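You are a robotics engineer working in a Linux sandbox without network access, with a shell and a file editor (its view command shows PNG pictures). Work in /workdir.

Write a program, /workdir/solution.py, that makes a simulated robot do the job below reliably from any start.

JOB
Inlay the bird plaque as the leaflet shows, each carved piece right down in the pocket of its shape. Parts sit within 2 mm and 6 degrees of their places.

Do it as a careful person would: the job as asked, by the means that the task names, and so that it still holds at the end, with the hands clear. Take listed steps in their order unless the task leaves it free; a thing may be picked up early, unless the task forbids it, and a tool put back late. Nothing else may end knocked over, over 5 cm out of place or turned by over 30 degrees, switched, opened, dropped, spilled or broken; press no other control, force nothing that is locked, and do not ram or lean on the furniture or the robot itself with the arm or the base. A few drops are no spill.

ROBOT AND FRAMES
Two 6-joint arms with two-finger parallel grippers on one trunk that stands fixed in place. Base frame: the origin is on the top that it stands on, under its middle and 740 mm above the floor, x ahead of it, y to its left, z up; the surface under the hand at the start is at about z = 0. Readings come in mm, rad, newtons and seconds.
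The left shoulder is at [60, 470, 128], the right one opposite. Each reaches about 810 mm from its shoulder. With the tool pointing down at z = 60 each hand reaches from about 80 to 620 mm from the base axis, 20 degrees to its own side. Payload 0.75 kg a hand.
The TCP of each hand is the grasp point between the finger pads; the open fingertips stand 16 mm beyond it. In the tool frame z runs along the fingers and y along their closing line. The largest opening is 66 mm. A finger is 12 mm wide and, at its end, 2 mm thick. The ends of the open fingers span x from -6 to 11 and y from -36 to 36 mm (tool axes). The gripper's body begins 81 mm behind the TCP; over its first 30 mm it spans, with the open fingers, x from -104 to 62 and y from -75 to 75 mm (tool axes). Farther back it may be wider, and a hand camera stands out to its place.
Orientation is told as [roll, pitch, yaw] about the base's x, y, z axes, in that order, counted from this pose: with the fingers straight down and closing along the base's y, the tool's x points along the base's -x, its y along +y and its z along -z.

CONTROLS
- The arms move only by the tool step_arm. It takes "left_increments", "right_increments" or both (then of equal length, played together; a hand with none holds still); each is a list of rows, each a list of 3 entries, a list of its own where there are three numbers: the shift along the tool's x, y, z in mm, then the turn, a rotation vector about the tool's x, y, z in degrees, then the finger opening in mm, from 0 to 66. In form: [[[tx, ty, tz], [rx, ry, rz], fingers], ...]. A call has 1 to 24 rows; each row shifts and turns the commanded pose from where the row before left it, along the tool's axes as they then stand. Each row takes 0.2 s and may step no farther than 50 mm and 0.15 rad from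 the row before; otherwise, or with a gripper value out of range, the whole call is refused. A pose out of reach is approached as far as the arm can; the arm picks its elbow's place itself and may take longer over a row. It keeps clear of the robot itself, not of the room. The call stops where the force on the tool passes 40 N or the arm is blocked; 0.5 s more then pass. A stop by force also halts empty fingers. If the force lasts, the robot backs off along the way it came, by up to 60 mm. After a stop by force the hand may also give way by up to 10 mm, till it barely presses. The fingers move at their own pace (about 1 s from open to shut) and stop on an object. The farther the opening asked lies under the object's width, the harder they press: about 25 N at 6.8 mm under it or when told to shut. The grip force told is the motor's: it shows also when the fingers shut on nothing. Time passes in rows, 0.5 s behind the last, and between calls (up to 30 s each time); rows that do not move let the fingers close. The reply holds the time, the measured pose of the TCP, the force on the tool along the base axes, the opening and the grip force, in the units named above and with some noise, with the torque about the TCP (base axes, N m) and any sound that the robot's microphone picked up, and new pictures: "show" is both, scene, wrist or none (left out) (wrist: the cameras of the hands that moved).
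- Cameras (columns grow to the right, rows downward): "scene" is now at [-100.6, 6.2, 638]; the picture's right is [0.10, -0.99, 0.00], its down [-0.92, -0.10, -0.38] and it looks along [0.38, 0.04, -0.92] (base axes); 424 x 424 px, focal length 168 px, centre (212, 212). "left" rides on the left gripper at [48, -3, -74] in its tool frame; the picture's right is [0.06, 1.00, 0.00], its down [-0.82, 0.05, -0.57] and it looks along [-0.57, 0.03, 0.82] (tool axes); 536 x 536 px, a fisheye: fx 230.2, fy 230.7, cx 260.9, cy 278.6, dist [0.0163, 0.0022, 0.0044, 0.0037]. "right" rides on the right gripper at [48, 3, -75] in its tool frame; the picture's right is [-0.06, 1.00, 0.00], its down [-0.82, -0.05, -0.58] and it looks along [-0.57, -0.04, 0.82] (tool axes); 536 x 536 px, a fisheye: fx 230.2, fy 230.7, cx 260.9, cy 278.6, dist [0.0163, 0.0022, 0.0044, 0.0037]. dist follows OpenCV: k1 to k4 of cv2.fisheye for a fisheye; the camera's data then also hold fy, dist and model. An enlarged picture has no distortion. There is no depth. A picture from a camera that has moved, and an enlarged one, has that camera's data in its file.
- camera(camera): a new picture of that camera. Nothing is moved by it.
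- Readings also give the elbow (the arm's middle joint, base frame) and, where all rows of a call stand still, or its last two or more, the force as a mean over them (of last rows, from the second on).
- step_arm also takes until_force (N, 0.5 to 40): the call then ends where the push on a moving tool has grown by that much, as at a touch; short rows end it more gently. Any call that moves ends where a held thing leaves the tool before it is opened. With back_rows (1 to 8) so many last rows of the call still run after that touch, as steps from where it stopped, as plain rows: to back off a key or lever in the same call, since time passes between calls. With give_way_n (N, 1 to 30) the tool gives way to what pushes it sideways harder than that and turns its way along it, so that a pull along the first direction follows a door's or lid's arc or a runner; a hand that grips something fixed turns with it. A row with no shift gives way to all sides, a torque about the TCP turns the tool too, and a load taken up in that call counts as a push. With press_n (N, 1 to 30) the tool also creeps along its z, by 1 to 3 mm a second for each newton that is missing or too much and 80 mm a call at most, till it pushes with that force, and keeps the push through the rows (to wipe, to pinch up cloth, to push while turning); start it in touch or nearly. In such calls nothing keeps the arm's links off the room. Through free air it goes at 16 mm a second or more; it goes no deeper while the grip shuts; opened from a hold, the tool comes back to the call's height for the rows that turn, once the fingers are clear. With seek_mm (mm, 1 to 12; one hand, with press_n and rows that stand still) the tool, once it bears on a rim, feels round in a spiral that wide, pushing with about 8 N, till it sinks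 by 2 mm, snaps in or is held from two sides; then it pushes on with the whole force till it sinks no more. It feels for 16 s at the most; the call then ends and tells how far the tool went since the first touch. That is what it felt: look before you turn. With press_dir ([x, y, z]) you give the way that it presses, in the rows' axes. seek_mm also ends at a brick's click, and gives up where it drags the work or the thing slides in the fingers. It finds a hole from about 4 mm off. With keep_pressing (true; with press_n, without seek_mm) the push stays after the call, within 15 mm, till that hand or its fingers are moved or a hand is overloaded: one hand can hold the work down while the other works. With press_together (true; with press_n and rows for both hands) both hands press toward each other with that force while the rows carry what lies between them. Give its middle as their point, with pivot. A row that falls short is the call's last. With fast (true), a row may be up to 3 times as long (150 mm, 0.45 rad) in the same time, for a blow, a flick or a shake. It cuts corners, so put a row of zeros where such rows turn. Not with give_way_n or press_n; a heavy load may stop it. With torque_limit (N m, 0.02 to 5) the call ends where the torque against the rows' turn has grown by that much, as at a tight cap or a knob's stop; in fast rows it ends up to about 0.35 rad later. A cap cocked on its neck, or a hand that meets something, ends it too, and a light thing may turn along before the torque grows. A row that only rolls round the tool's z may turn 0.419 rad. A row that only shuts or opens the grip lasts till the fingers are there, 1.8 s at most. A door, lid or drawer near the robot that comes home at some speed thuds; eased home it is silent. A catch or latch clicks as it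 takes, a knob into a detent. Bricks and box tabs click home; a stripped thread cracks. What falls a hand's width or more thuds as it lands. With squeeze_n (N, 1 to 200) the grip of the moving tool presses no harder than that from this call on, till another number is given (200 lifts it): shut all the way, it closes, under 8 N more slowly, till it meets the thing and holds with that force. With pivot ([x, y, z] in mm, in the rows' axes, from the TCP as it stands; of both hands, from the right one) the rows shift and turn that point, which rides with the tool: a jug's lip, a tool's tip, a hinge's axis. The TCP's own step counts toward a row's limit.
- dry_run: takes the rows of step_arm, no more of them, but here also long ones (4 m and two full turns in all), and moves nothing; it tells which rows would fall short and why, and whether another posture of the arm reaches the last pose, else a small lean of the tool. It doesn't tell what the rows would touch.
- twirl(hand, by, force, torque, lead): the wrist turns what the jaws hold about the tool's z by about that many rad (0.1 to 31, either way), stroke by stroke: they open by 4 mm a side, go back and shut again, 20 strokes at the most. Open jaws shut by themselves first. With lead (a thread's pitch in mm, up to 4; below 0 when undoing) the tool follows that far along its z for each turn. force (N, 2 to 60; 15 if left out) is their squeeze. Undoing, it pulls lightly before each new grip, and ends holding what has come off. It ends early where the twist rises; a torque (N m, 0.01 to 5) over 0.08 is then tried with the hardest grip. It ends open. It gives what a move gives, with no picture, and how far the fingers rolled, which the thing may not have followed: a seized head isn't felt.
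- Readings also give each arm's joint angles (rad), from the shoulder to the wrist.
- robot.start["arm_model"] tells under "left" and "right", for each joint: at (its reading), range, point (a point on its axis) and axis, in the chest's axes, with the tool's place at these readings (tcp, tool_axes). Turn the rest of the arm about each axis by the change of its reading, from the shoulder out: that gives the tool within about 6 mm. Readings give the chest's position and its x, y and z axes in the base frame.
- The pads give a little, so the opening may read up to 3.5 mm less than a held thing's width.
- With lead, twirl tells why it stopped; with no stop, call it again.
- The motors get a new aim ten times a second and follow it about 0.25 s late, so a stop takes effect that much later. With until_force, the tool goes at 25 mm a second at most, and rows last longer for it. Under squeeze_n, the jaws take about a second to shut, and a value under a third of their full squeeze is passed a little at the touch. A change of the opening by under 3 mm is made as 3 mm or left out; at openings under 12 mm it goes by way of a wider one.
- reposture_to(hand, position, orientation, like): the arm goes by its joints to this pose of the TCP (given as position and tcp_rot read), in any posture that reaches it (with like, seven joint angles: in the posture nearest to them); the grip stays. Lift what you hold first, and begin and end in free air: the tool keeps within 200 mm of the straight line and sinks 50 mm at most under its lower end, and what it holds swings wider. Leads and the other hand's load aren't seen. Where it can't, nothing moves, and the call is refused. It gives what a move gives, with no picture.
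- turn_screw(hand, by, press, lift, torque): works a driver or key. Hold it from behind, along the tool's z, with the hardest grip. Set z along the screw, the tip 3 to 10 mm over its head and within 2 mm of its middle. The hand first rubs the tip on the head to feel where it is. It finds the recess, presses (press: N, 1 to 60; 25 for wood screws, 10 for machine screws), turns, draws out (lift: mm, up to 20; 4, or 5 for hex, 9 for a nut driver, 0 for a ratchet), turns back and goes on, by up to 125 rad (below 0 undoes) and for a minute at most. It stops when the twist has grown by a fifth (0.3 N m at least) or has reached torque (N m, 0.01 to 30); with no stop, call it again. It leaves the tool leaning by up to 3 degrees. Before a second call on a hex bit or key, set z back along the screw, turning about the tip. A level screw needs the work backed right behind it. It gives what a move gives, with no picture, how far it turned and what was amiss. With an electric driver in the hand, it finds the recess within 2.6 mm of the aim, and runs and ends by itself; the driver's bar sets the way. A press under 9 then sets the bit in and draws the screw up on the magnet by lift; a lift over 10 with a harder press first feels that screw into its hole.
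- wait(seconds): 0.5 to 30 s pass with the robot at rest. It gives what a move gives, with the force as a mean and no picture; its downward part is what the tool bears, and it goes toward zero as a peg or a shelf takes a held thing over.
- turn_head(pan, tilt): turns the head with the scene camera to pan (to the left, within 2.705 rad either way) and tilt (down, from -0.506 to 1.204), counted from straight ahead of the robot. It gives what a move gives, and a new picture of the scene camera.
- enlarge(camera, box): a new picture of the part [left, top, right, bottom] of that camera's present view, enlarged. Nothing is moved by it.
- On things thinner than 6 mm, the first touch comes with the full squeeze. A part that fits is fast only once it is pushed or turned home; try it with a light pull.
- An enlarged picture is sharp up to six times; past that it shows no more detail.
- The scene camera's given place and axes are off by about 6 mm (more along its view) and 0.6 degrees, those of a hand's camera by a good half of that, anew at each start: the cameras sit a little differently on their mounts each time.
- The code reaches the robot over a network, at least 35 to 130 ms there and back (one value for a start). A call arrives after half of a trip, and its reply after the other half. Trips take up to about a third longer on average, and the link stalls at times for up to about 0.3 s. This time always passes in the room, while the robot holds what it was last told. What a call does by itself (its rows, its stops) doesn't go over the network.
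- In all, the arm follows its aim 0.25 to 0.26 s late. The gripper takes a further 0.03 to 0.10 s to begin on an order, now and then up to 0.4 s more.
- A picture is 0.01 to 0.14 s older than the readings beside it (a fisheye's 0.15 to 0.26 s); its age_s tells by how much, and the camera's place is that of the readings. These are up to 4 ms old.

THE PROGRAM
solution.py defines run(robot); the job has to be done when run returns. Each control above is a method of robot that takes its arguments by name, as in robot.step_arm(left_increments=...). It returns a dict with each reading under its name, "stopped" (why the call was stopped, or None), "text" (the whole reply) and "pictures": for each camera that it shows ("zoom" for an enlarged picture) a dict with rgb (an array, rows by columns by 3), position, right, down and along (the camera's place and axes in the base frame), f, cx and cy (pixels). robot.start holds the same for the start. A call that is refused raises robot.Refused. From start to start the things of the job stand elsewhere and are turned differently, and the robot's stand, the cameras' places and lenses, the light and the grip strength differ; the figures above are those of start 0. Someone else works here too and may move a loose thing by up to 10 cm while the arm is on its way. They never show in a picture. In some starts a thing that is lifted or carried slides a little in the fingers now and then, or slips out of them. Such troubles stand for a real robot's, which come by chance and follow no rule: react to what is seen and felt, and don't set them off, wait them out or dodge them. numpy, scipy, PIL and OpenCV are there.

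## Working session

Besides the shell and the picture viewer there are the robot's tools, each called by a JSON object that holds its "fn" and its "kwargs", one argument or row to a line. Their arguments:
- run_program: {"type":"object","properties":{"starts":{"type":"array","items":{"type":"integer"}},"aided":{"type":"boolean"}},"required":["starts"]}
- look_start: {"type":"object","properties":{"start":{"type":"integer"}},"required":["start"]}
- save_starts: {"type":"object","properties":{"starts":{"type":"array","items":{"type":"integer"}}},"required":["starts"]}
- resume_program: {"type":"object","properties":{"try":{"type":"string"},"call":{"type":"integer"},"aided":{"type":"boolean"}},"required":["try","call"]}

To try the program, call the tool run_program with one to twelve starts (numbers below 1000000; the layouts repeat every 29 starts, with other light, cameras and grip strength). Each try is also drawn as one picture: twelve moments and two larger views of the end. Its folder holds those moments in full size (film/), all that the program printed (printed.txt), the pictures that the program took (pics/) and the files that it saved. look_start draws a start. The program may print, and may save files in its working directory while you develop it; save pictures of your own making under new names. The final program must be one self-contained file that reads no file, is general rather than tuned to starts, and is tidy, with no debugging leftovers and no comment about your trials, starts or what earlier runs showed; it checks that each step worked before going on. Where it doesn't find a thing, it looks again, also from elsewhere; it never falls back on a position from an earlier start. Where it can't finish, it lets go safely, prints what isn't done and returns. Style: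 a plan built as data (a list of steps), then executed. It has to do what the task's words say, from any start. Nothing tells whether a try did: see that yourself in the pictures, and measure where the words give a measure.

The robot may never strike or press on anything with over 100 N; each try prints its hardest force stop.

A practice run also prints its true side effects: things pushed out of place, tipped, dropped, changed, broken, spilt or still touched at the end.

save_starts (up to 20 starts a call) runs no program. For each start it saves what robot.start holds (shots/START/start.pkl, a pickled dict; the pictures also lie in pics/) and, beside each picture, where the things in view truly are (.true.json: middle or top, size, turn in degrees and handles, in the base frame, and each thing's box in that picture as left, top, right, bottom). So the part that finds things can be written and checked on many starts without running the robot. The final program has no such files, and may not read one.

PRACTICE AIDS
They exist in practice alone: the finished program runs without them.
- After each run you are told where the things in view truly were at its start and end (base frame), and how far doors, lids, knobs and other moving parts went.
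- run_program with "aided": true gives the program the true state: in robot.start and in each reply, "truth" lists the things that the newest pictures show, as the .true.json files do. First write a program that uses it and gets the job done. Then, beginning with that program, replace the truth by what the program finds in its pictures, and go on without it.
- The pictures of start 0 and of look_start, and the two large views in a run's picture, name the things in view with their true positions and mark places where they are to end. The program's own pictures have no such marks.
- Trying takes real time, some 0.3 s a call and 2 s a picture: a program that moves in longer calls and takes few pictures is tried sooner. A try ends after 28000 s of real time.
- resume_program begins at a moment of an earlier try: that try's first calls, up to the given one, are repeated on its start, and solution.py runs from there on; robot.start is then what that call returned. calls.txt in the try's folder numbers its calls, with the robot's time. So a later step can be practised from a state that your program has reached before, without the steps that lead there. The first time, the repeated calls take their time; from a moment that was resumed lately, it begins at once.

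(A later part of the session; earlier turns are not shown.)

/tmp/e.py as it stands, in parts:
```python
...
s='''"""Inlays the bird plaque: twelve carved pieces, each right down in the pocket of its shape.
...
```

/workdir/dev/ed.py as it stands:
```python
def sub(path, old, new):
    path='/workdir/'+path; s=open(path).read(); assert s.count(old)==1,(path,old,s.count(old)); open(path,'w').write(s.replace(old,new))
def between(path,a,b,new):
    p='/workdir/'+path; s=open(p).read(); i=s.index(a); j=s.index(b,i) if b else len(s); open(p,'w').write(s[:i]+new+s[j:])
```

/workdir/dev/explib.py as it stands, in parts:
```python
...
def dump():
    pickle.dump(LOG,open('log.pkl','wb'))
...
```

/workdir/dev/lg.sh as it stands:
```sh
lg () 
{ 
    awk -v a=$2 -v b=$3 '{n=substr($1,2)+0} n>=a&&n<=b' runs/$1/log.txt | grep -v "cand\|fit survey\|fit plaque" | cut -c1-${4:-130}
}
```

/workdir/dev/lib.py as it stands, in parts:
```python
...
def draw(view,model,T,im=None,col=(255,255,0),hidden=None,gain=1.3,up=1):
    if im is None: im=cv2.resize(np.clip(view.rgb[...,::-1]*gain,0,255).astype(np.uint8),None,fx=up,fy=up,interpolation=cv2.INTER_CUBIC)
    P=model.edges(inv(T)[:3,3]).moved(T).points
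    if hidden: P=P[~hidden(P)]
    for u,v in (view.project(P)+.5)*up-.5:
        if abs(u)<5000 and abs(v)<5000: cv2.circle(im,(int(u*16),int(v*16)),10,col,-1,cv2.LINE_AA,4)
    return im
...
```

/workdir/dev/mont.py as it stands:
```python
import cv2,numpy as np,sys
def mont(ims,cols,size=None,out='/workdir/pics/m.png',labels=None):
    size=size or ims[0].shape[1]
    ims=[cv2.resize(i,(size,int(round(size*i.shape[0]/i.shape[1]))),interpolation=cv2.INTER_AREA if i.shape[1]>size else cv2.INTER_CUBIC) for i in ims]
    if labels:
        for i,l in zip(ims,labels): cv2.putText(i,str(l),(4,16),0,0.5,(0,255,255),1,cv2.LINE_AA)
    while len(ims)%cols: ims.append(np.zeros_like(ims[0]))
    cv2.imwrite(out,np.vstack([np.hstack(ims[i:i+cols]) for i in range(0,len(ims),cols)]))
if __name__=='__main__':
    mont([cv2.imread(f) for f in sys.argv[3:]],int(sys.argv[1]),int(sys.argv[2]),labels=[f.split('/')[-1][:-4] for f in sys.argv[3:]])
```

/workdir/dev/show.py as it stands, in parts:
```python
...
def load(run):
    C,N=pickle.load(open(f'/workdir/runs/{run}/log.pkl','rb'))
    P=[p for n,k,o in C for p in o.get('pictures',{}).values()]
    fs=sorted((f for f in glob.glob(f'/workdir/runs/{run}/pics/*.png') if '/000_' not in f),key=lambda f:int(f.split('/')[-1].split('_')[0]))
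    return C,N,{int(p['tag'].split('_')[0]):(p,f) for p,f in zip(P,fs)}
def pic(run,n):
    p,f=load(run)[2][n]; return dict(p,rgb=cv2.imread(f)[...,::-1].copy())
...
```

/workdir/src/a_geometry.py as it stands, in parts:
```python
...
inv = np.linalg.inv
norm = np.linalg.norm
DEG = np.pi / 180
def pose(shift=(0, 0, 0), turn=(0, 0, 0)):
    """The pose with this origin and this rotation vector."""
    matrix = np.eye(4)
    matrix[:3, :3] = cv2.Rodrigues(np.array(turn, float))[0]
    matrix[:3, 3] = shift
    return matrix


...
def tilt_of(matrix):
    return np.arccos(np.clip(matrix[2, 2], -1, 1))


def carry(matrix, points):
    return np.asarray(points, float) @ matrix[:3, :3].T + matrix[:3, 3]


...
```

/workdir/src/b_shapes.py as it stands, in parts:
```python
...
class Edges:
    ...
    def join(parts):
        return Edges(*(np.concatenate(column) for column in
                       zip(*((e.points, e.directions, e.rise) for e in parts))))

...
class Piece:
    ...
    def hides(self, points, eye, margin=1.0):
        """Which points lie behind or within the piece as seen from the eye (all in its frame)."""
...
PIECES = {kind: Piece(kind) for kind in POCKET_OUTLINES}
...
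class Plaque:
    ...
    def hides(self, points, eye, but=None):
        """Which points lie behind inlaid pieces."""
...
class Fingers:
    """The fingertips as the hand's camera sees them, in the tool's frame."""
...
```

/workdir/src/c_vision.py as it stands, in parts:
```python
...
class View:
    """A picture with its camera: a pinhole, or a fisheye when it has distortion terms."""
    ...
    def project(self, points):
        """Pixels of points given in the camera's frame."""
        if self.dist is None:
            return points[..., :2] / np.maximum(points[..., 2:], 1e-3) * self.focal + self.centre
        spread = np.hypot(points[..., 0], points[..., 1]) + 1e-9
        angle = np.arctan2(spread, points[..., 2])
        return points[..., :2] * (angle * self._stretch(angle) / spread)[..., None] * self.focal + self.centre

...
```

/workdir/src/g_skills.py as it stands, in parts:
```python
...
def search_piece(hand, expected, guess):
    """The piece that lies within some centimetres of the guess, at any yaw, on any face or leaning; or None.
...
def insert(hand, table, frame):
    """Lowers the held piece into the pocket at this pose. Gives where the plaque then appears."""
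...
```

View /workdir/pics/m.png

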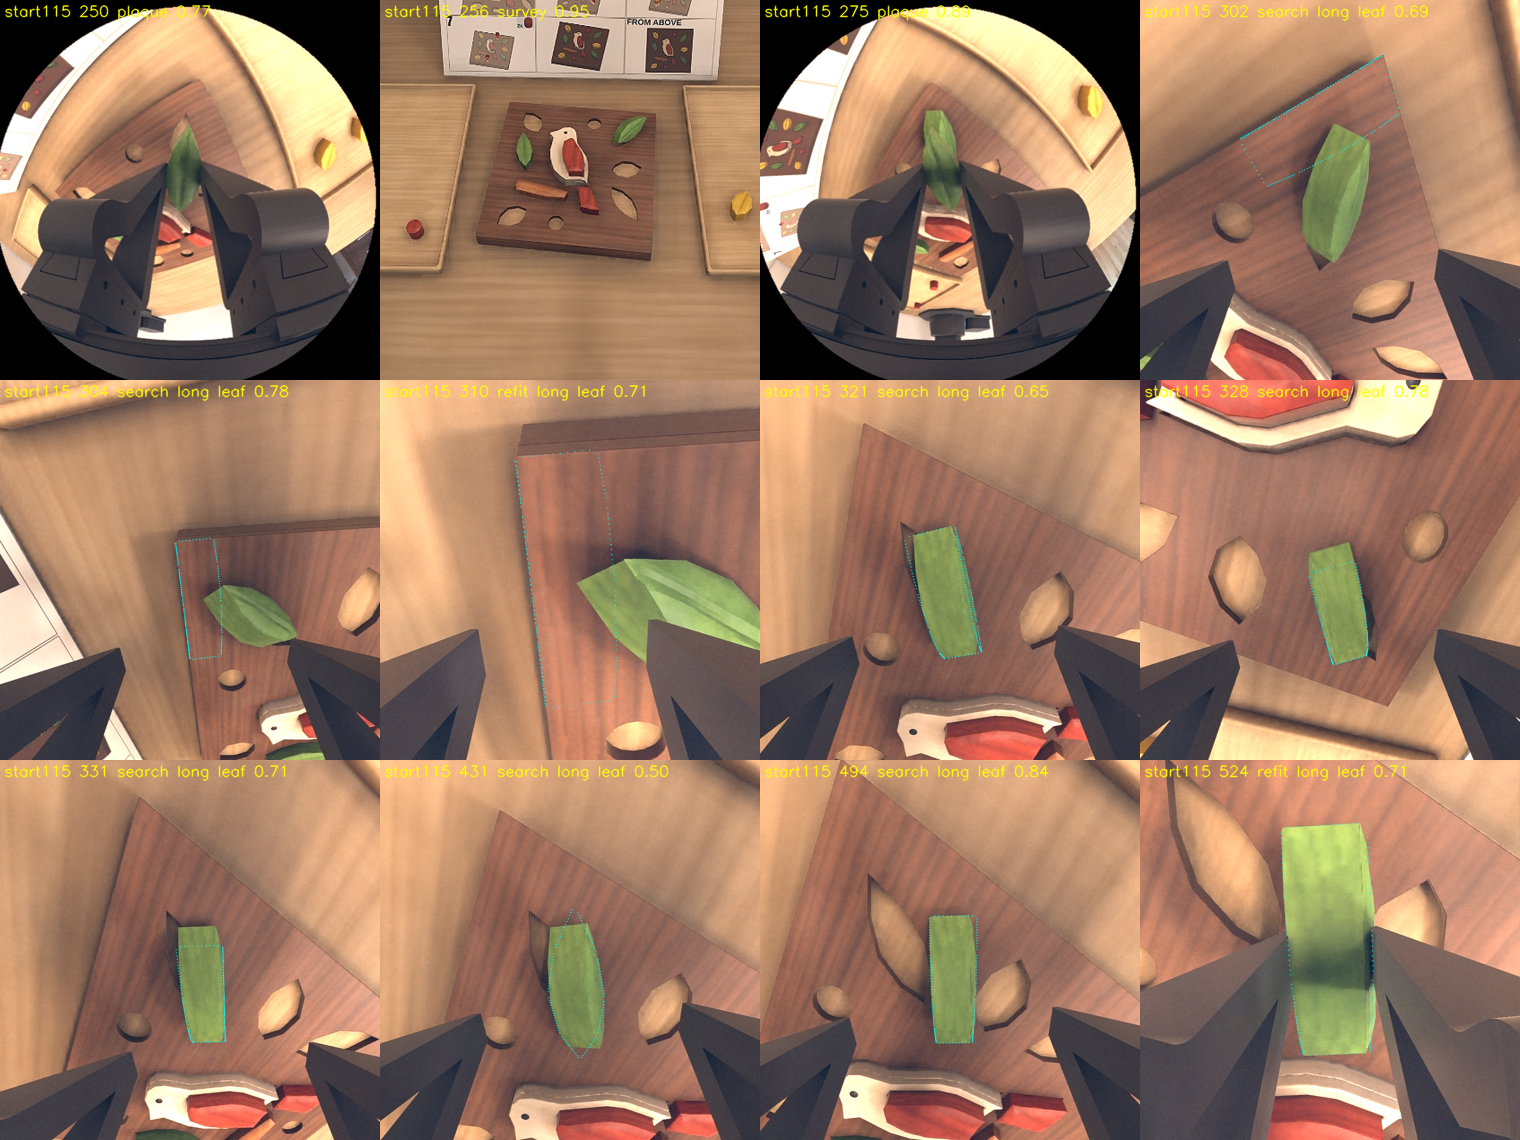

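```bash
cd /workdir; cat dev/t3.py; cat dev/lib.py; source dev/lg.sh; lg 026_start115 770 815 150 | grep -v "survey"; cat dev/x_slip.py
```

```text
"""search_piece replayed on recorded views"""
exec(open('/workdir/dev/lib.py').read())
import importlib.util
spec=importlib.util.spec_from_file_location('showm','/workdir/dev/show.py'); sh=importlib.util.module_from_spec(spec); spec.loader.exec_module(sh)
LAST={}
def note(what,view,model,fit,*a): LAST['fit']=fit
def show(T): return ''
import builtins
def print(*a,**k): pass
class Fake:
    def __init__(s,c): s.c=c
    def look(s,*a):
        v=View(sh.pic(s.c['run'],s.c['n'])); v.pose=s.c['cam']; return v
    def covers(s,P): h=s.c['hand']; return Fingers(h['width']).hides(carry(h['camera'],P),h['camera'][:3,3])
def cases():
    out=[]
    for run in ['020_start%d'%s for s in range(4)]+['022_start%d'%s for s in (2,4,6,11)]:
        for N in sh.load(run)[1]:
            if N['what'].startswith('view'):
                w=N['where']; g={15:6.3,16:6.3,18:6.3,19:6.3,13:6.3,27:6.3,33:24,34:24,31:24}.get(int(w[2]),0)
                out.append(dict(run=run,n=int(N['tag'][:3]),kind=N['what'][5:],tilt=N['truth']['tilt'],cam=N['cam'],hand=N['hand'],guess=pose((w[0]+3,w[1]-3,g))))
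            elif N['what'].startswith('search') and N.get('truth') and N['truth'][0][0]<30:
                _,tilt,w=N['truth'][0]; g=0 if w[2]<13 else 24 if w[2]>29 else 6.3
                out.append(dict(run=run,n=int(N['tag'].split('_')[0]),kind=N['what'][7:],tilt=tilt,cam=N['cam'],hand=N['hand'],guess=pose((w[0]+3,w[1]-3,g))))
    return out
def work(c):
    cv2.setNumThreads(1); t=time.time()
    f=search_piece(Fake(c),PIECES[c['kind']],c['guess'])
    c.update(t=time.time()-t,support=LAST['fit'].support,est=None if f is None else round(tilt_of(f.frame@f.model.rest)/DEG),rest=None if f is None else RESTS[c['kind']].index(f.model))
    return c
if __name__=='__main__':
    import multiprocessing as mp
    sel=eval('lambda c:'+sys.argv[1])
    R=mp.Pool(2).map(work,[c for c in cases() if sel(c)],1)
    ok=[c['est'] is not None and abs(c['est']-c['tilt'])<10 for c in R]
    builtins.print(len(R),sum(ok),'time',np.mean([c['t'] for c in R]))
    builtins.print(' | '.join('%s %d %s t%d e%s %.2f'%(c['run'][2:].replace('start',''),c['n'],c['kind'][:6],c['tilt'],c['est'],c['support']) for c,o in zip(R,ok) if not o or 8<c['tilt']<80))
import glob,pickle,sys,time
for f in sorted(glob.glob('/workdir/src/[a-y]_*.py')): exec(compile(open(f).read(),f,'exec'))
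sys.path.insert(0,'/workdir/dev')
from mont import mont
np.set_printoptions(precision=2,suppress=True,linewidth=220)
def draw(view,model,T,im=None,col=(255,255,0),hidden=None,gain=1.3,up=1):
    if im is None: im=cv2.resize(np.clip(view.rgb[...,::-1]*gain,0,255).astype(np.uint8),None,fx=up,fy=up,interpolation=cv2.INTER_CUBIC)
    P=model.edges(inv(T)[:3,3]).moved(T).points
    if hidden: P=P[~hidden(P)]
    for u,v in (view.project(P)+.5)*up-.5:
        if abs(u)<5000 and abs(v)<5000: cv2.circle(im,(int(u*16),int(v*16)),10,col,-1,cv2.LINE_AA,4)
    return im
def note(*a,**k): pass
def peek(hand): pass
#771   fit search long leaf 771_zoom 0.87 79
#771   rests 2 -> 2 [0.56, 0, 0.87, 0.88, 0.87, 0.86, 0, 0, 0, 0] tilt 8
#771   seen long leaf [9.70 -0.34 3.77 | -1.8 7.8 1.3]
#774   fit refit long leaf 774_zoom 0.70 76
#774   over grip [0.83 -0.30 0.59 | 0.1 0.1 0.3]
#779   at grip [-0.47 0.02 0.09 | 0.2 -0.2 0.0]
#782   fit refit long leaf 782_zoom 0.75 69
#782   held long leaf 0.75 moved [2.15 -1.58 -1.36 | -3.5 -1.3 -1.5] width 17.4 17.0
#782   tumble cost 60
#782  relay [140.   0.   0.]
#789   set down [-2.71 -0.16 -1.57 | -0.4 -0.2 -0.1]
#794  grip right 72.1 0 width 17 at [140.   0.   0.] long leaf 2
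#796   fit search long leaf 796_zoom 0.85 88
#796   rests 2 -> 2 [0.41, 0.36, 0.85, 0.84, 0.78, 0.77, 0.36, 0.36, 0.33, 0.39] tilt 3
#796   seen long leaf [3.31 0.33 -9.61 | -1.0 -2.4 0.9]
#802   fit refit long leaf 802_zoom 0.78 99
#802   over grip [-5.73 -1.92 6.80 | 0.3 14.0 0.2]
#808   at grip [-0.64 0.56 -0.13 | -0.2 -0.0 -0.4]
#811   fit refit long leaf 811_zoom 0.86 75
#811   held long leaf 0.86 moved [1.16 -1.45 1.99 | 0.7 -5.2 -0.0] width 17.2 17.0
#811   tumble cost 1.0
#811  tumble [ 300. -300.   13.]
# practice harness: lets go of each piece once while carrying it, to exercise the recovery
_deliver = Job.deliver; DROPPED = set(); RNG = []
NAMES = {"body": "bird body", "wing": "bird wing", "tail": "bird tail"}
def truth_of(job, kind):
    things = []
    for tile in SURVEY_TILES:
        things += job.table.robot.enlarge(camera="scene", box=job.table.lens.box(carry(inv(job.table.lens.pose), (*tile, 20)), 245)).get("truth", [])
    return sorted({(tuple(x["centre"]), x["tilt"]) for x in things if x["name"] == NAMES.get(kind, kind)})
def deliver(job, hand, pocket, goal):
    robot, t, side = hand.robot, job.table, hand.side
    if not RNG: RNG.append(np.random.default_rng(int(abs(robot.start["left_position"][0]) * 1000) + SEED))
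    rng = RNG[0]
    if pocket not in DROPPED:
        DROPPED.add(pocket)
        draw = rng.random()
        if draw > 0.55 and hand.held.model.upright and hand.held.planned.width < 48 and ("leaf" not in pocket or "short" in pocket):
            tipping = choose_tumble(t, side, hand.held)
            if tipping is not None:
                print(" tumble", tipping[:3, 3].round()); tumble(hand, t, tipping); return
        elif draw < SHARE:
            cost, frame = best_stop(t, side, hand.held.model, goal, hand.held.grip, RELEASE_GAP, spare=0.4)
            end = frame @ inv(hand.held.frame)
            if cost == np.inf: end = pose((goal[:3, 3] - hand.tool[:3, 3]) * (0.8, 0.8, 0)) @ hand.tool
            up, over = (raised(tool, max(0, TRAVEL_HEIGHT - tool[2, 3])) for tool in (hand.aim, end))
            path = glide(hand.aim, up, 20) + swing(side, up, over, 35)
            k = int(rng.integers(0, max(1, min(20, len(path) - 3))))
            commands = [hand.command] + [reading_for(side, a, hand.offsets) for a in path[:k + 4]][:24]
            steps = [inv(a) @ b for a, b in zip(commands, commands[1:])]
            rows = [[s[:3, 3].tolist(), (turn_of(s) / DEG).tolist(), 0.0 if i < k else hand.width + 5] for i, s in enumerate(steps)]
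            o = robot.step_arm(**{side + "_increments": rows}); hand.note(o); hand.command = commands[-1] if not o["stopped"] else hand.reading
            hand.held = None
            print("DROP", pocket)
            raise Trouble("DROPPED " + pocket)
    _deliver(job, hand, pocket, goal)
Job.deliver = deliver
_search = search_piece
def search_piece(hand, expected, guess):
    found = _search(hand, expected, guess)
    things = hand.robot.calls[-1][2].get("truth", [])
    mine = sorted(((norm(np.array(x["centre"][:2]) - guess[:2, 3]), x["tilt"], x["centre"]) for x in things if x["name"] == NAMES.get(expected.kind, expected.kind)))
    print("  TRUTH", mine[:1], "" if found else "NONE"); NOTES[-1]["truth"] = mine[:1]
    return found
SEED, SHARE = 2, 0.45
```

```bash
cd /workdir; cat > dev/t4.py <<'EOF'
"""search_piece replayed on recorded views, with truth from the aided replies"""
exec(open('/workdir/dev/lib.py').read())
import importlib.util, builtins, os
spec=importlib.util.spec_from_file_location('showm','/workdir/dev/show.py'); sh=importlib.util.module_from_spec(spec); spec.loader.exec_module(sh)
LAST={}
def note(what,view,model,fit,*a): LAST.update(fit=fit,model=model,view=view)
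def show(T): return ''
def print(*a,**k): pass
NAMES={"body":"bird body","wing":"bird wing","tail":"bird tail"}
class Fake:
    def __init__(s,c): s.c=c
    def look(s,*a):
        v=View(s.c['pic']); v.pose=s.c['cam']; return v
    def covers(s,P): h=s.c['hand']; return Fingers(h['width']).hides(carry(h['camera'],P),h['camera'][:3,3])
def cases():
    if os.path.exists('/workdir/dev/cases4.pkl'): return pickle.load(open('/workdir/dev/cases4.pkl','rb'))
    out=[]
    for run in sorted(r[14:] for r in glob.glob('/workdir/runs/02[0246-9]_start*')+glob.glob('/workdir/runs/03*_start*') if os.path.exists(r+'/log.pkl')):
        C,NN,_=sh.load(run); plain=0
        for N in NN:
            if not N['what'].startswith(('view','search')) or not N.get('hand'): continue
            kind=N['what'].split(' ',1)[1]; n=int(N['tag'].split('_')[0])
            if N['what'].startswith('view'): w,tilt=np.array(N['where'],float),N['truth']['tilt']
            else:
                T=[x for x in C[n-1][2].get('truth',[]) if x['name']==NAMES.get(kind,kind)]
                if not T: continue
                cam=N['cam']; off=lambda x: norm(np.cross(np.array(x['centre'])-cam[:3,3],cam[:3,2]))
                x=min(T,key=off)
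                if off(x)>28: continue
                w,tilt=np.array(x['centre'],float),x['tilt']
            if tilt<8:
                plain+=1
                if plain%4: continue
            g=24 if w[2]>26 else 6.3 if w[0]>215 and abs(w[1])>140 else 0
            out.append(dict(run=run,n=n,kind=kind,tilt=tilt,w=w,cam=N['cam'],hand=N['hand'],guess=pose((w[0]+3,w[1]-3,g)),pic=sh.pic(run,n)))
        sh.load.cache_clear()
    pickle.dump(out,open('/workdir/dev/cases4.pkl','wb')); return out
def work(c):
    cv2.setNumThreads(1); t=time.time()
    f=search_piece(Fake(c),PIECES[c['kind']],c['guess'])
    own=None if f is None else f.frame@f.model.rest
    r={k:v for k,v in c.items() if k!='pic'}
    r.update(t=time.time()-t,support=LAST['fit'].support,est=None if f is None else round(tilt_of(own)/DEG),err=None if f is None else carry(own,PIECES[c['kind']].middle)-c['w'],fit=LAST['fit'].pose@LAST['model'].rest)
    return r
def good(c): return c['est'] is not None and (abs(c['est']-c['tilt'])<12 or c['kind']=='berry' and abs(180-c['est']-c['tilt'])<12) and norm(c['err'][:2])<12 and abs(c['err'][2])<7
if __name__=='__main__':
    import multiprocessing as mp
    sel=eval('lambda c:'+sys.argv[1])
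    R=mp.Pool(2).map(work,[c for c in cases() if sel(c)],1)
    pickle.dump(R,open('/workdir/dev/R4.pkl','wb'))
    builtins.print(len(R),'good',sum(map(good,R)),'none',sum(c['est'] is None for c in R),'time %.1f'%np.mean([c['t'] for c in R]))
    builtins.print(' | '.join('%s %d %s t%d e%s %.2f %s'%(c['run'][1:].replace('start',''),c['n'],c['kind'][:6],c['tilt'],c['est'],c['support'],'' if c['err'] is None else '%d,%d'%(norm(c['err'][:2]),c['err'][2])) for c in R if not good(c)))
EOF
time timeout 570 python3 dev/t4.py "c['run']=='026_start115' and c['tilt']>8"; python3 -c "
import pickle,collections
C=pickle.load(open('/workdir/dev/cases4.pkl','rb')); print(len(C),collections.Counter((c['kind'],c['tilt']>8) for c in C))"
```

```text
0 good 0 none 0 time nan

112 Counter({('short leaf', True): 32, ('long leaf', True): 28, ('berry', True): 13, ('short leaf', False): 9, ('body', True): 7, ('tail', True): 6, ('wing', True): 6, ('branch', True): 6, ('berry', False): 2, ('branch', False): 1, ('wing', False): 1, ('tail', False): 1})
numpy/_core/fromnumeric.py:3860: RuntimeWarning: Mean of empty slice.
  return _methods._mean(a, axis=axis, dtype=dtype,
numpy/_core/_methods.py:144: RuntimeWarning: invalid value encountered in scalar divide
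  ret = ret.dtype.type(ret / rcount)

real	0m4.557s
user	0m3.635s
sys	0m0.335s
```

```bash
cd /workdir; python3 - <<'EOF'
import pickle
C,N=pickle.load(open('/workdir/runs/026_start115/log.pkl','rb'))
for i in (300,301,302,303,304): print(i,C[i-1][0],[(x['name'],x['centre'],x.get('tilt')) for x in C[i-1][2].get('truth',[]) if 'long' in x['name']])
print([ (n['what'],n['tag'],bool(n['hand'])) for n in N if n['what'].startswith('search')][5:10])
EOF
ls runs | tr '\n' ' ' | cut -c1-2000 | tail -c 700
```

```text
300 enlarge [('long leaf', [367.0, 89.0, 27.0], 0), ('long leaf', [404.0, -267.0, 15.0], 0), ('long leaf', [403.0, -51.0, 32.0], 57)]
301 step_arm [('long leaf', [367.0, 89.0, 27.0], 0), ('long leaf', [404.0, -267.0, 15.0], 0), ('long leaf', [403.0, -51.0, 32.0], 57)]
302 enlarge [('long leaf', [367.0, 89.0, 27.0], 0), ('long leaf', [404.0, -267.0, 15.0], 0), ('long leaf', [403.0, -51.0, 32.0], 57)]
303 step_arm [('long leaf', [367.0, 89.0, 27.0], 0), ('long leaf', [404.0, -267.0, 15.0], 0), ('long leaf', [403.0, -51.0, 32.0], 57)]
304 enlarge [('long leaf', [367.0, 89.0, 27.0], 0), ('long leaf', [404.0, -267.0, 15.0], 0), ('long leaf', [403.0, -51.0, 32.0], 57)]
[('search long leaf', '238_zoom', True), ('search long leaf', '259_zoom', True), ('search long leaf', '302_zoom', True), ('search long leaf', '304_zoom', True), ('search long leaf', '321_zoom', True)]
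start46 016_start47 016_start49 016_start50 016_start53 016_start54 017_start12 017_start3 017_start7 018_start12 018_start3 018_start7 019_start17 019_start20 019_start26 019_start27 019_start28 019_start65 020_start0 020_start1 020_start2 020_start3 021_start0 021_start1 022_start11 022_start2 022_start4 022_start6 023_start58 023_start59 023_start60 023_start61 023_start62 023_start63 023_start64 023_start66 023_start67 023_start68 024_start11 024_start12 024_start2 024_start5 024_start8 024_start9 025_start101 025_start102 025_start105 025_start108 025_start111 025_start112 025_start115 025_start116 025_start89 025_start93 026_start101 026_start108 026_start111 026_start115 026_start89 
```

```bash
cd /workdir; python3 - <<'EOF'
import sys; sys.path.insert(0,'dev')
from ed import *
sub('dev/t4.py',"cam=N['cam']; off=lambda x: norm(np.cross(np.array(x['centre'])-cam[:3,3],cam[:3,2]))","cam=N['cam']; v=View(sh.pic(run,n)); off=lambda x: norm(v.project(carry(inv(cam),x['centre']))-v.size/2)/v.size*100")
sub('dev/t4.py',"if off(x)>28: continue","if off(x)>30: continue")
EOF
rm dev/cases4.pkl; time timeout 570 python3 dev/t4.py "c['run']=='026_start115' and c['tilt']>8"; python3 -c "
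import pickle,collections
C=pickle.load(open('/workdir/dev/cases4.pkl','rb')); print(len(C),collections.Counter((c['kind'],c['tilt']>8) for c in C))"
```

```text
28 good 5 none 1 time 2.9
26_115 302 long l t57 e92 0.78 31,2 | 26_115 304 long l t57 e83 0.75 34,-17 | 26_115 321 long l t79 e86 0.71 4,13 | 26_115 328 long l t79 e96 0.78 5,10 | 26_115 331 long l t79 e97 0.74 7,14 | 26_115 334 long l t79 e96 0.77 4,12 | 26_115 337 long l t79 e83 0.71 12,16 | 26_115 344 long l t79 e97 0.80 4,10 | 26_115 347 long l t79 e97 0.72 7,15 | 26_115 349 long l t79 e91 0.69 10,18 | 26_115 358 long l t79 e97 0.77 4,11 | 26_115 364 long l t79 e96 0.74 5,11 | 26_115 367 long l t79 e83 0.73 8,14 | 26_115 374 long l t79 e97 0.80 4,10 | 26_115 377 long l t79 e97 0.77 6,13 | 26_115 380 long l t79 e96 0.81 4,11 | 26_115 383 long l t79 e83 0.74 8,14 | 26_115 431 long l t69 eNone 0.59  | 26_115 494 long l t90 e90 0.84 7,8 | 26_115 500 long l t90 e90 0.84 7,8 | 26_115 510 long l t90 e90 0.82 5,8 | 26_115 512 long l t90 e90 0.85 6,10 | 26_115 796 long l t90 e89 0.84 4,7
406 Counter({('short leaf', True): 102, ('long leaf', True): 68, ('berry', True): 43, ('body', True): 42, ('tail', True): 27, ('branch', True): 24, ('short leaf', False): 21, ('long leaf', False): 19, ('wing', True): 19, ('berry', False): 15, ('branch', False): 12, ('wing', False): 5, ('tail', False): 5, ('body', False): 4})
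real	0m54.369s
user	1m31.412s
sys	0m1.363s
```

```bash
cd /workdir; python3 dev/show.py 3 500 026_start115 494 497 512 328 331 302p; python3 - <<'EOF'
import pickle
C,N=pickle.load(open('/workdir/runs/026_start115/log.pkl','rb'))
print([x for x in C[493][2]['truth'] if x['name']=='long leaf'])
EOF
```

```text
[{'name': 'long leaf', 'centre': [367.0, 89.0, 27.0], 'size': [21.0, 55.0, 18.0], 'yaw': -80.0, 'tilt': 0, 'foot_top_z': [18.0, 37.0]}, {'name': 'long leaf', 'centre': [399.0, -265.0, 15.0], 'size': [21.0, 55.0, 18.0], 'yaw': -106.0, 'tilt': 0, 'foot_top_z': [6.0, 25.0]}, {'name': 'long leaf', 'centre': [370.0, -43.0, 34.0], 'size': [21.0, 55.0, 18.0], 'yaw': 119.0, 'tilt': 90, 'foot_top_z': [20.0, 48.0]}]
```

View /workdir/pics/m.png

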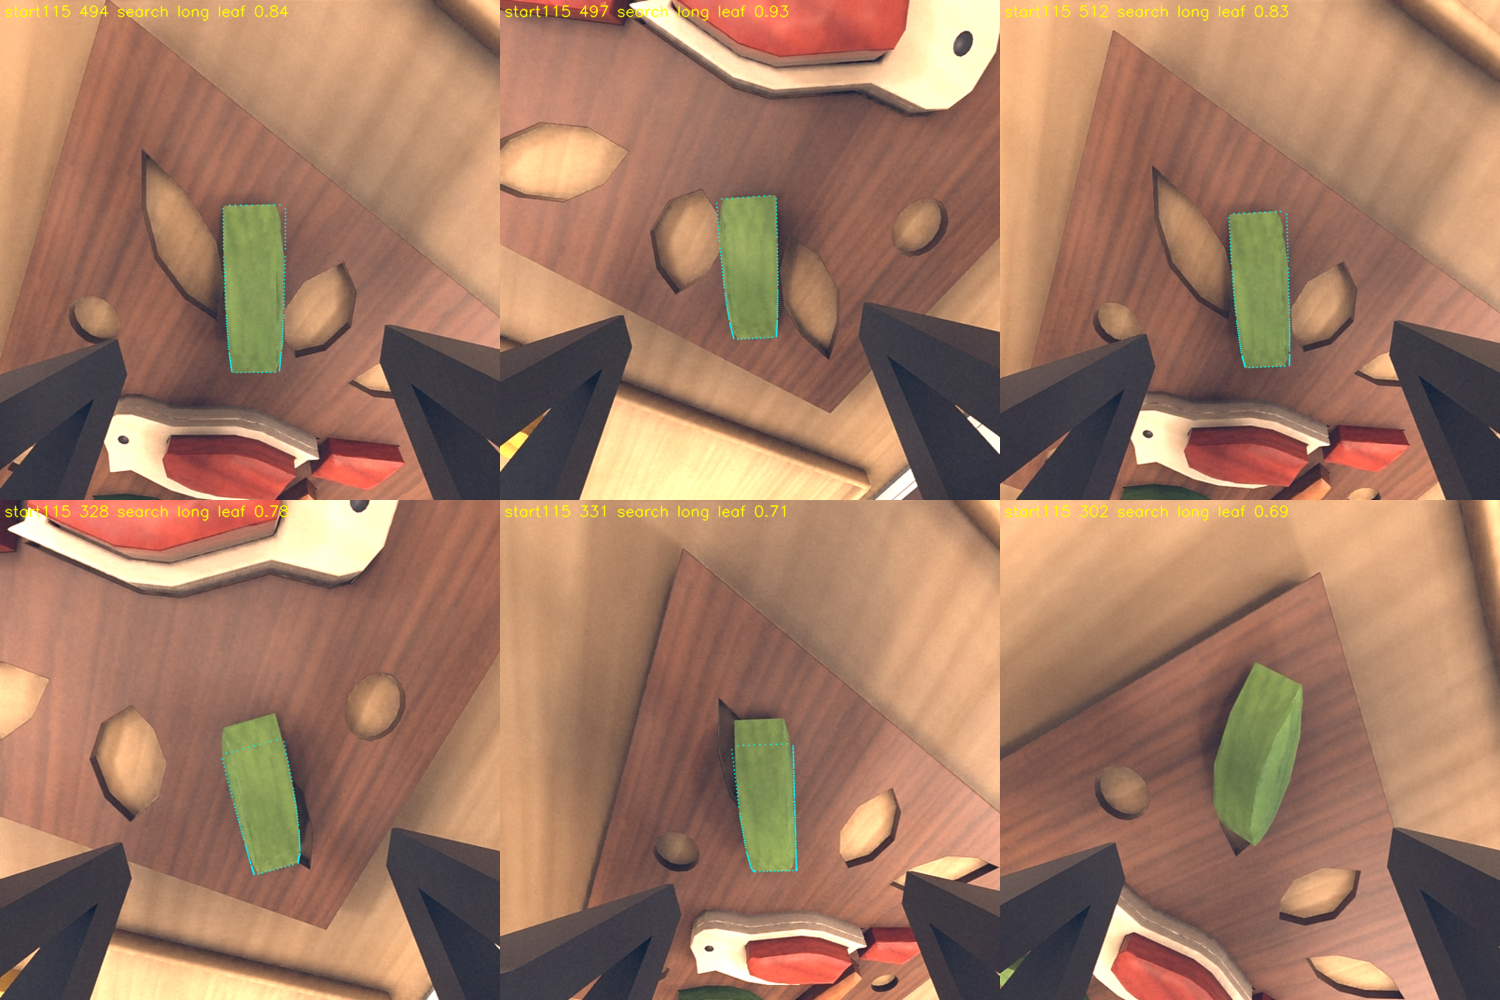

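```bash
cd /workdir; time timeout 575 python3 dev/t4.py "c['tilt']>8"; cp dev/R4.pkl dev/R4_base.pkl
```

```text
325 good 271 none 8 time 1.6
20_0 97 tail t90 e104 0.85 7,-6 | 20_0 186 long l t90 e92 0.87 6,9 | 20_1 134 long l t90 eNone 0.67  | 20_1 205 short  t90 eNone 0.63  | 20_2 270 short  t90 eNone 0.61  | 20_3 79 wing t90 e88 0.87 10,9 | 20_3 206 long l t23 e7 0.86 14,-8 | 22_11 292 body t36 e34 0.77 60,-7 | 22_11 710 short  t90 e90 0.91 6,9 | 22_4 547 short  t90 e90 0.86 15,11 | 22_4 601 short  t90 e90 0.89 12,8 | 22_6 305 tail t90 e90 0.85 9,7 | 24_11 62 body t90 e96 0.83 26,23 | 24_11 153 wing t90 e89 0.84 8,9 | 24_12 432 long l t90 e89 0.90 8,7 | 24_12 434 long l t90 e89 0.93 8,8 | 24_2 373 tail t90 e90 0.85 3,8 | 24_2 375 tail t90 e89 0.87 3,8 | 24_2 856 short  t71 eNone 0.63  | 24_2 858 short  t71 eNone 0.63  | 24_2 865 short  t71 eNone 0.67  | 24_2 872 short  t71 eNone 0.53  | 24_5 294 branch t90 e92 0.92 1,-7 | 24_8 552 short  t90 e90 0.97 13,-5 | 24_8 554 short  t90 e90 0.94 13,-5 | 24_8 581 short  t180 e179 0.90 13,0 | 24_8 605 short  t90 e90 0.93 12,0 | 24_8 764 berry t90 e89 0.81 12,0 | 24_8 780 berry t90 e90 0.84 12,0 | 24_9 472 long l t90 e91 0.88 9,8 | 24_9 474 long l t90 e89 0.88 8,8 | 26_115 302 long l t57 e92 0.78 31,2 | 26_115 304 long l t57 e83 0.75 34,-17 | 26_115 321 long l t79 e86 0.71 4,13 | 26_115 328 long l t79 e96 0.78 5,10 | 26_115 331 long l t79 e97 0.74 7,14 | 26_115 334 long l t79 e96 0.77 4,12 | 26_115 337 long l t79 e83 0.71 12,16 | 26_115 344 long l t79 e97 0.80 4,10 | 26_115 347 long l t79 e97 0.72 7,15 | 26_115 349 long l t79 e91 0.69 10,18 | 26_115 358 long l t79 e97 0.77 4,11 | 26_115 364 long l t79 e96 0.74 5,11 | 26_115 367 long l t79 e83 0.73 8,14 | 26_115 374 long l t79 e97 0.80 4,10 | 26_115 377 long l t79 e97 0.77 6,13 |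 26_115 380 long l t79 e96 0.81 4,11 | 26_115 383 long l t79 e83 0.74 8,14 | 26_115 431 long l t69 eNone 0.59  | 26_115 494 long l t90 e90 0.84 7,8 | 26_115 500 long l t90 e90 0.84 7,8 | 26_115 510 long l t90 e90 0.82 5,8 | 26_115 512 long l t90 e90 0.85 6,10 | 26_115 796 long l t90 e89 0.84 4,7
real	4m15.771s
user	8m14.553s
sys	0m1.259s
```

```bash
cd /workdir; python3 - <<'EOF'
import pickle, numpy as np
C,N=pickle.load(open('/workdir/runs/026_start115/log.pkl','rb'))
print({x['name']:(x['size'],x['foot_top_z']) for c in C[:12] for x in c[2].get('truth',[])})
R=pickle.load(open('dev/R4_base.pkl','rb'))
for k in sorted({c['kind'] for c in R}):
    for lo,hi in ((85,95),(170,181)):
        print(k,lo,sorted(int(round(c['err'][2])) for c in R if c['kind']==k and lo<c['tilt']<hi and c['err'] is not None))
EOF
cat > /tmp/v.py <<'EOF'
exec(open('/workdir/dev/t4.py').read().split("if __name__")[0])
Cs=cases(); R=pickle.load(open('/workdir/dev/R4_base.pkl','rb'))
want=[('020_start0',186),('020_start1',134),('020_start1',205),('020_start2',270),('020_start3',79),('022_start11',710),('022_start4',547),('022_start6',305),('024_start11',153),('024_start2',373),('024_start5',294),('024_start2',856)]
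ims=[];labs=[]
for run,n in want:
    c=next(c for c in Cs if (c['run'],c['n'])==(run,n)); r=next(c for c in R if (c['run'],c['n'])==(run,n))
    v=View(c['pic']); im=draw(v,PIECES[c['kind']],r['fit'],up=2)
    u=(v.project(carry(inv(c['cam']),c['w']))*2).astype(int); u=np.clip(u,300,im.shape[0]-300)
    ims.append(im[u[1]-300:u[1]+300,u[0]-300:u[0]+300]); labs.append('%s %d %s'%(run,n,None if r['err'] is None else r['err'].round()))
mont(ims,4,380,labels=labs)
EOF
python3 /tmp/v.py
```

```text
Traceback (most recent call last):
  File "<stdin>", line 3, in <module>
KeyError: 'size'
```

View /workdir/pics/m.png

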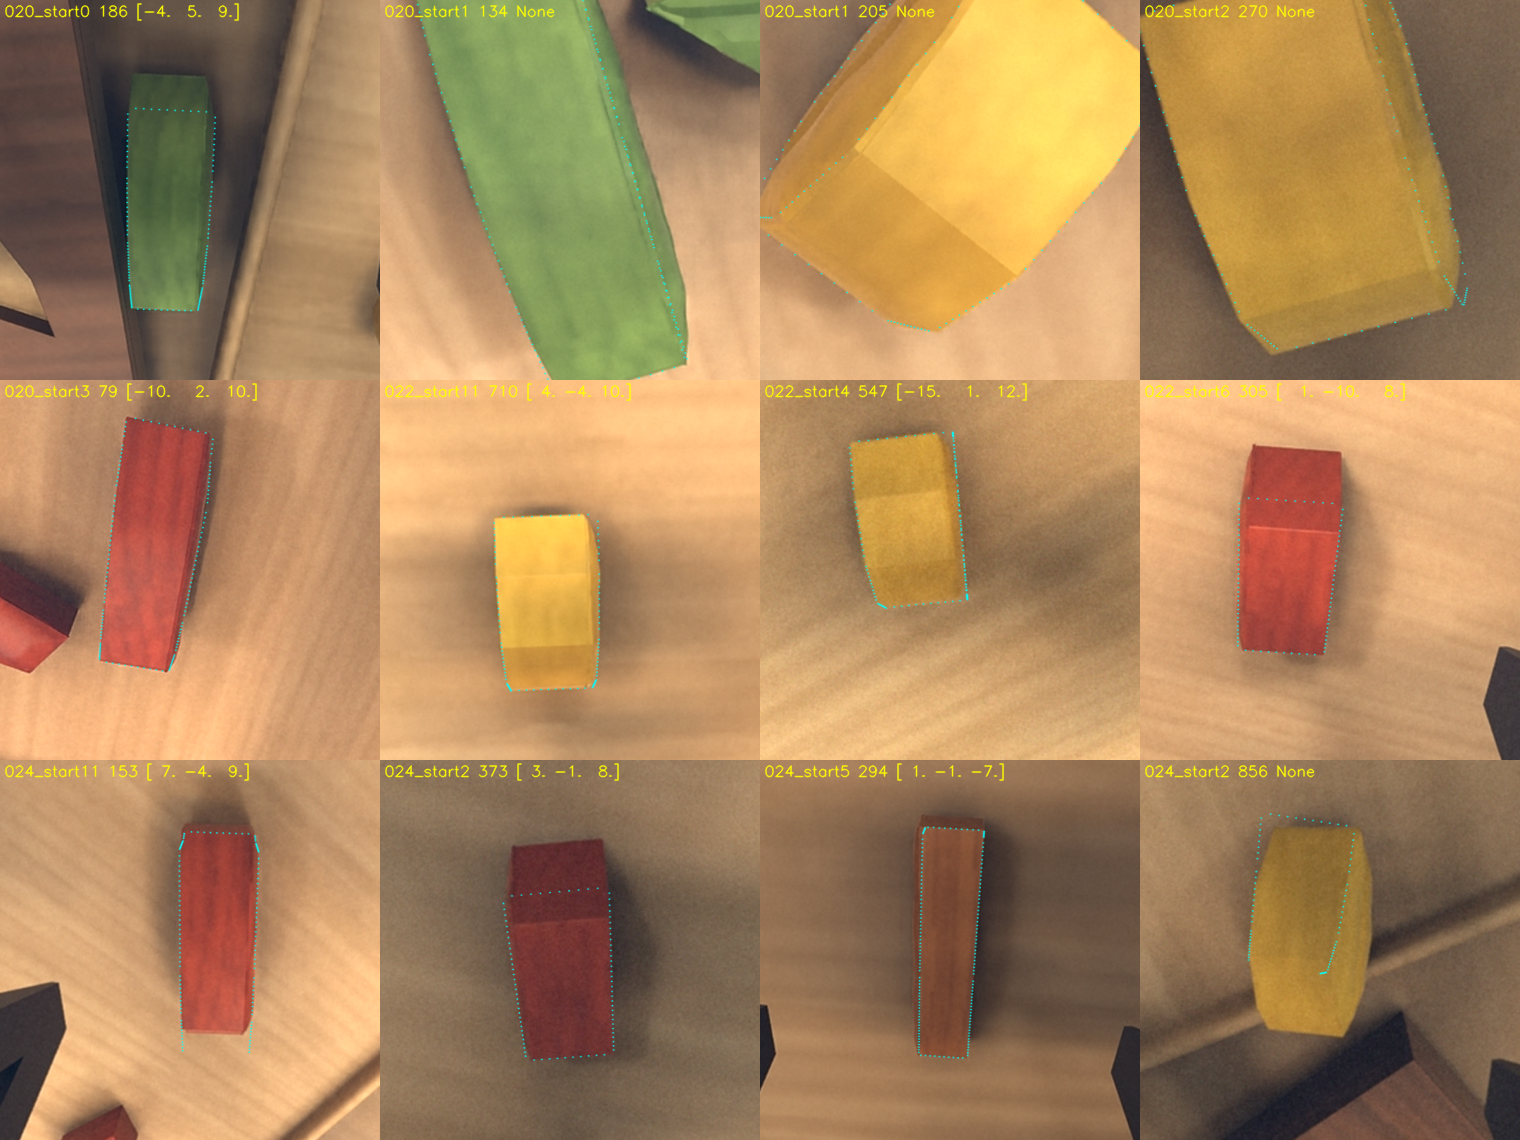

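```bash
cd /workdir; cmp solution.py final_v1.py && echo "solution.py = tested final_v1"; rm -rf src_v4; cp -r src src_v4; python3 - <<'EOF'
import pickle, numpy as np
C,N=pickle.load(open('/workdir/runs/026_start115/log.pkl','rb'))
print({x['name']:(x.get('size'),x.get('foot_top_z')) for c in C[:12] for x in c[2].get('truth',[])})
R=pickle.load(open('dev/R4_base.pkl','rb'))
for k in sorted({c['kind'] for c in R}):
    for lo,hi in ((85,95),(170,181)):
        print(k,lo,sorted(int(round(c['err'][2])) for c in R if c['kind']==k and lo<c['tilt']<hi and c['err'] is not None))
EOF
grep -n "def search_piece" -A42 src/g_skills.py | cut -c1-170
```

```text
solution.py = tested final_v1
{'walnut plaque': ([210.0, 210.0, 24.0], [0.0, 24.0]), 'bird body': ([58.0, 86.0, 20.0], [6.0, 26.0]), 'bird wing': ([31.0, 51.0, 18.0], [6.0, 25.0]), 'bird tail': ([29.0, 30.0, 20.0], [6.0, 26.0]), 'branch': ([66.0, 15.0, 18.0], [6.0, 24.0]), 'long leaf': ([21.0, 55.0, 18.0], [6.0, 25.0]), 'short leaf': ([25.0, 38.0, 18.0], [6.0, 25.0]), 'berry': ([18.0, 18.0, 18.0], [6.0, 25.0]), 'leaf tray': ([260.0, 290.0, 15.0], [0.0, 15.0]), 'bird tray': ([260.0, 290.0, 15.0], [0.0, 15.0]), 'leaflet': ([420.0, 193.0, 265.0], [0.0, 265.0]), 'duster': (None, None)}
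berry 85 [-3, -1, -1, -1, 0, 0, 0, 0, 0, 0, 0, 0, 0, 0, 0, 0, 0, 0, 0, 0, 0, 1, 1, 1, 1, 1, 1, 1, 1, 1, 1, 1, 2, 3]
berry 170 [-1, 0, 0, 1, 1, 1, 2, 2, 2]
body 85 [-1, 0, 0, 0, 0, 1, 23]
body 170 [0, 0, 1]
branch 85 [-7, -6, -5, -4, -2, -2, -2, 0, 0, 1, 2, 2, 4, 4, 5, 5, 5]
branch 170 [-1, -1, -1, -1, -1, -1, 0]
long leaf 85 [-4, -4, -2, -2, -1, -1, 0, 0, 0, 0, 0, 0, 0, 1, 1, 3, 3, 4, 4, 4, 5, 5, 6, 6, 7, 7, 7, 8, 8, 8, 8, 9, 9, 9, 9, 10]
long leaf 170 [-1, 0, 0, 0, 0, 0, 0, 0]
short leaf 85 [-6, -5, -5, -4, -3, -1, -1, -1, 0, 0, 0, 0, 0, 0, 1, 1, 1, 1, 1, 1, 1, 1, 2, 2, 2, 2, 3, 4, 8, 10, 12]
short leaf 170 [-1, -1, -1, -1, -1, -1, -1, -1, -1, -1, 0, 0, 0, 0, 0, 0, 0, 0, 0, 0, 0, 0, 0, 0, 0, 0, 0, 0, 0, 0, 0, 0, 0, 0, 0, 0, 0, 0, 0, 0, 0, 1, 1, 1, 1, 1, 1, 1, 1, 1, 1, 1, 1, 1, 1, 1, 1, 1, 1, 1, 1, 2]
tail 85 [-6, -4, -2, -2, -2, -2, 0, 0, 0, 0, 0, 1, 1, 1, 1, 3, 3, 5, 6, 6, 6, 8, 8, 8]
tail 170 [1, 1, 2]
wing 85 [-6, -5, -2, 0, 2, 6, 9, 10]
wing 170 [-1, -1, -1, -1, -1, -1, -1, 0, 0, 1, 1]
59:def search_piece(hand, expected, guess):
60-    """The piece that lies within some centimetres of the guess, at any yaw, on any face or leaning; or None.
61-
62-    Where the picture leaves it open, its top is taken to face the way that was expected.
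63-    """
64-    view = hand.look(carry(guess, expected.middle), expected.radius + 38)
65-    reaches = (3, 1.5, 0.8, 0.5)
66-
67-    def merit(option):
68-        model, fit = option
69-        agrees = (view.pose @ fit.pose @ model.rest)[:3, 2] @ (guess @ expected.rest)[:3, 2] > 0.7
70-        return fit.support + 0.06 * agrees + 0.02 * (model is expected) - 0.05 * model.leaning
71-
72-    options = []
73-    for on_side in (False, True):
74-        for model in (model for model in RESTS[expected.kind] if model.on_side == on_side):
75-            top = guess[:3, 3] + (0, 0, model.height)
76-            overhead = Overhead(view, top, model.radius + 50, 0.8, hand.covers)
77-            starts = distinct(overhead.match(model, top, 34, yaws_of(model, 7.5), SCALES), 3)
78-            options += [(model, best_fit(view, model, [start], reaches, (5, 0.06), hand.covers))
79-                        for start in starts + [guess] * (model is expected)]
80-        if any(fit.support > CONVINCING for _, fit in options):
81-            break
82-    else:
83-        options = [(model, improve(view, model, fit, (7, *reaches), (5, 0.2), hand.covers))
84-                   for model, fit in sorted(options, key=merit)[-4:] + options[:2]]
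85-    model, fit = max(options, key=merit)
86-    note("search " + model.kind, view, model, fit, hand.covers, hand) #dbg
87-    if fit.support < 0.68:
88-        return None
89-    model, frame = nearest_rest(model.kind, view.pose @ fit.pose @ model.rest)
90-    if model.round:
91-        upturned = doming(view, inv(view.pose) @ frame) < (0.011 if expected.upright else 0.0185)
92-        model = RESTS[model.kind][int(upturned)]
93-    print("  rests", RESTS[model.kind].index(expected), "->", RESTS[model.kind].index(model), [round(max([float(f.support) for m, f in options if m is r] + [0]), 2) fo
94-    return Loose(model, keep_turn(model, frame, guess))
95-
96-
97-def refit_piece(hand, model, guess, hidden, tilt=0.06):
98-    """Looks closely at a piece that is within some millimetres and degrees of the guess.
99-
100-    Gives its pose and the share of its edges that the picture bears out.
101-    """
```

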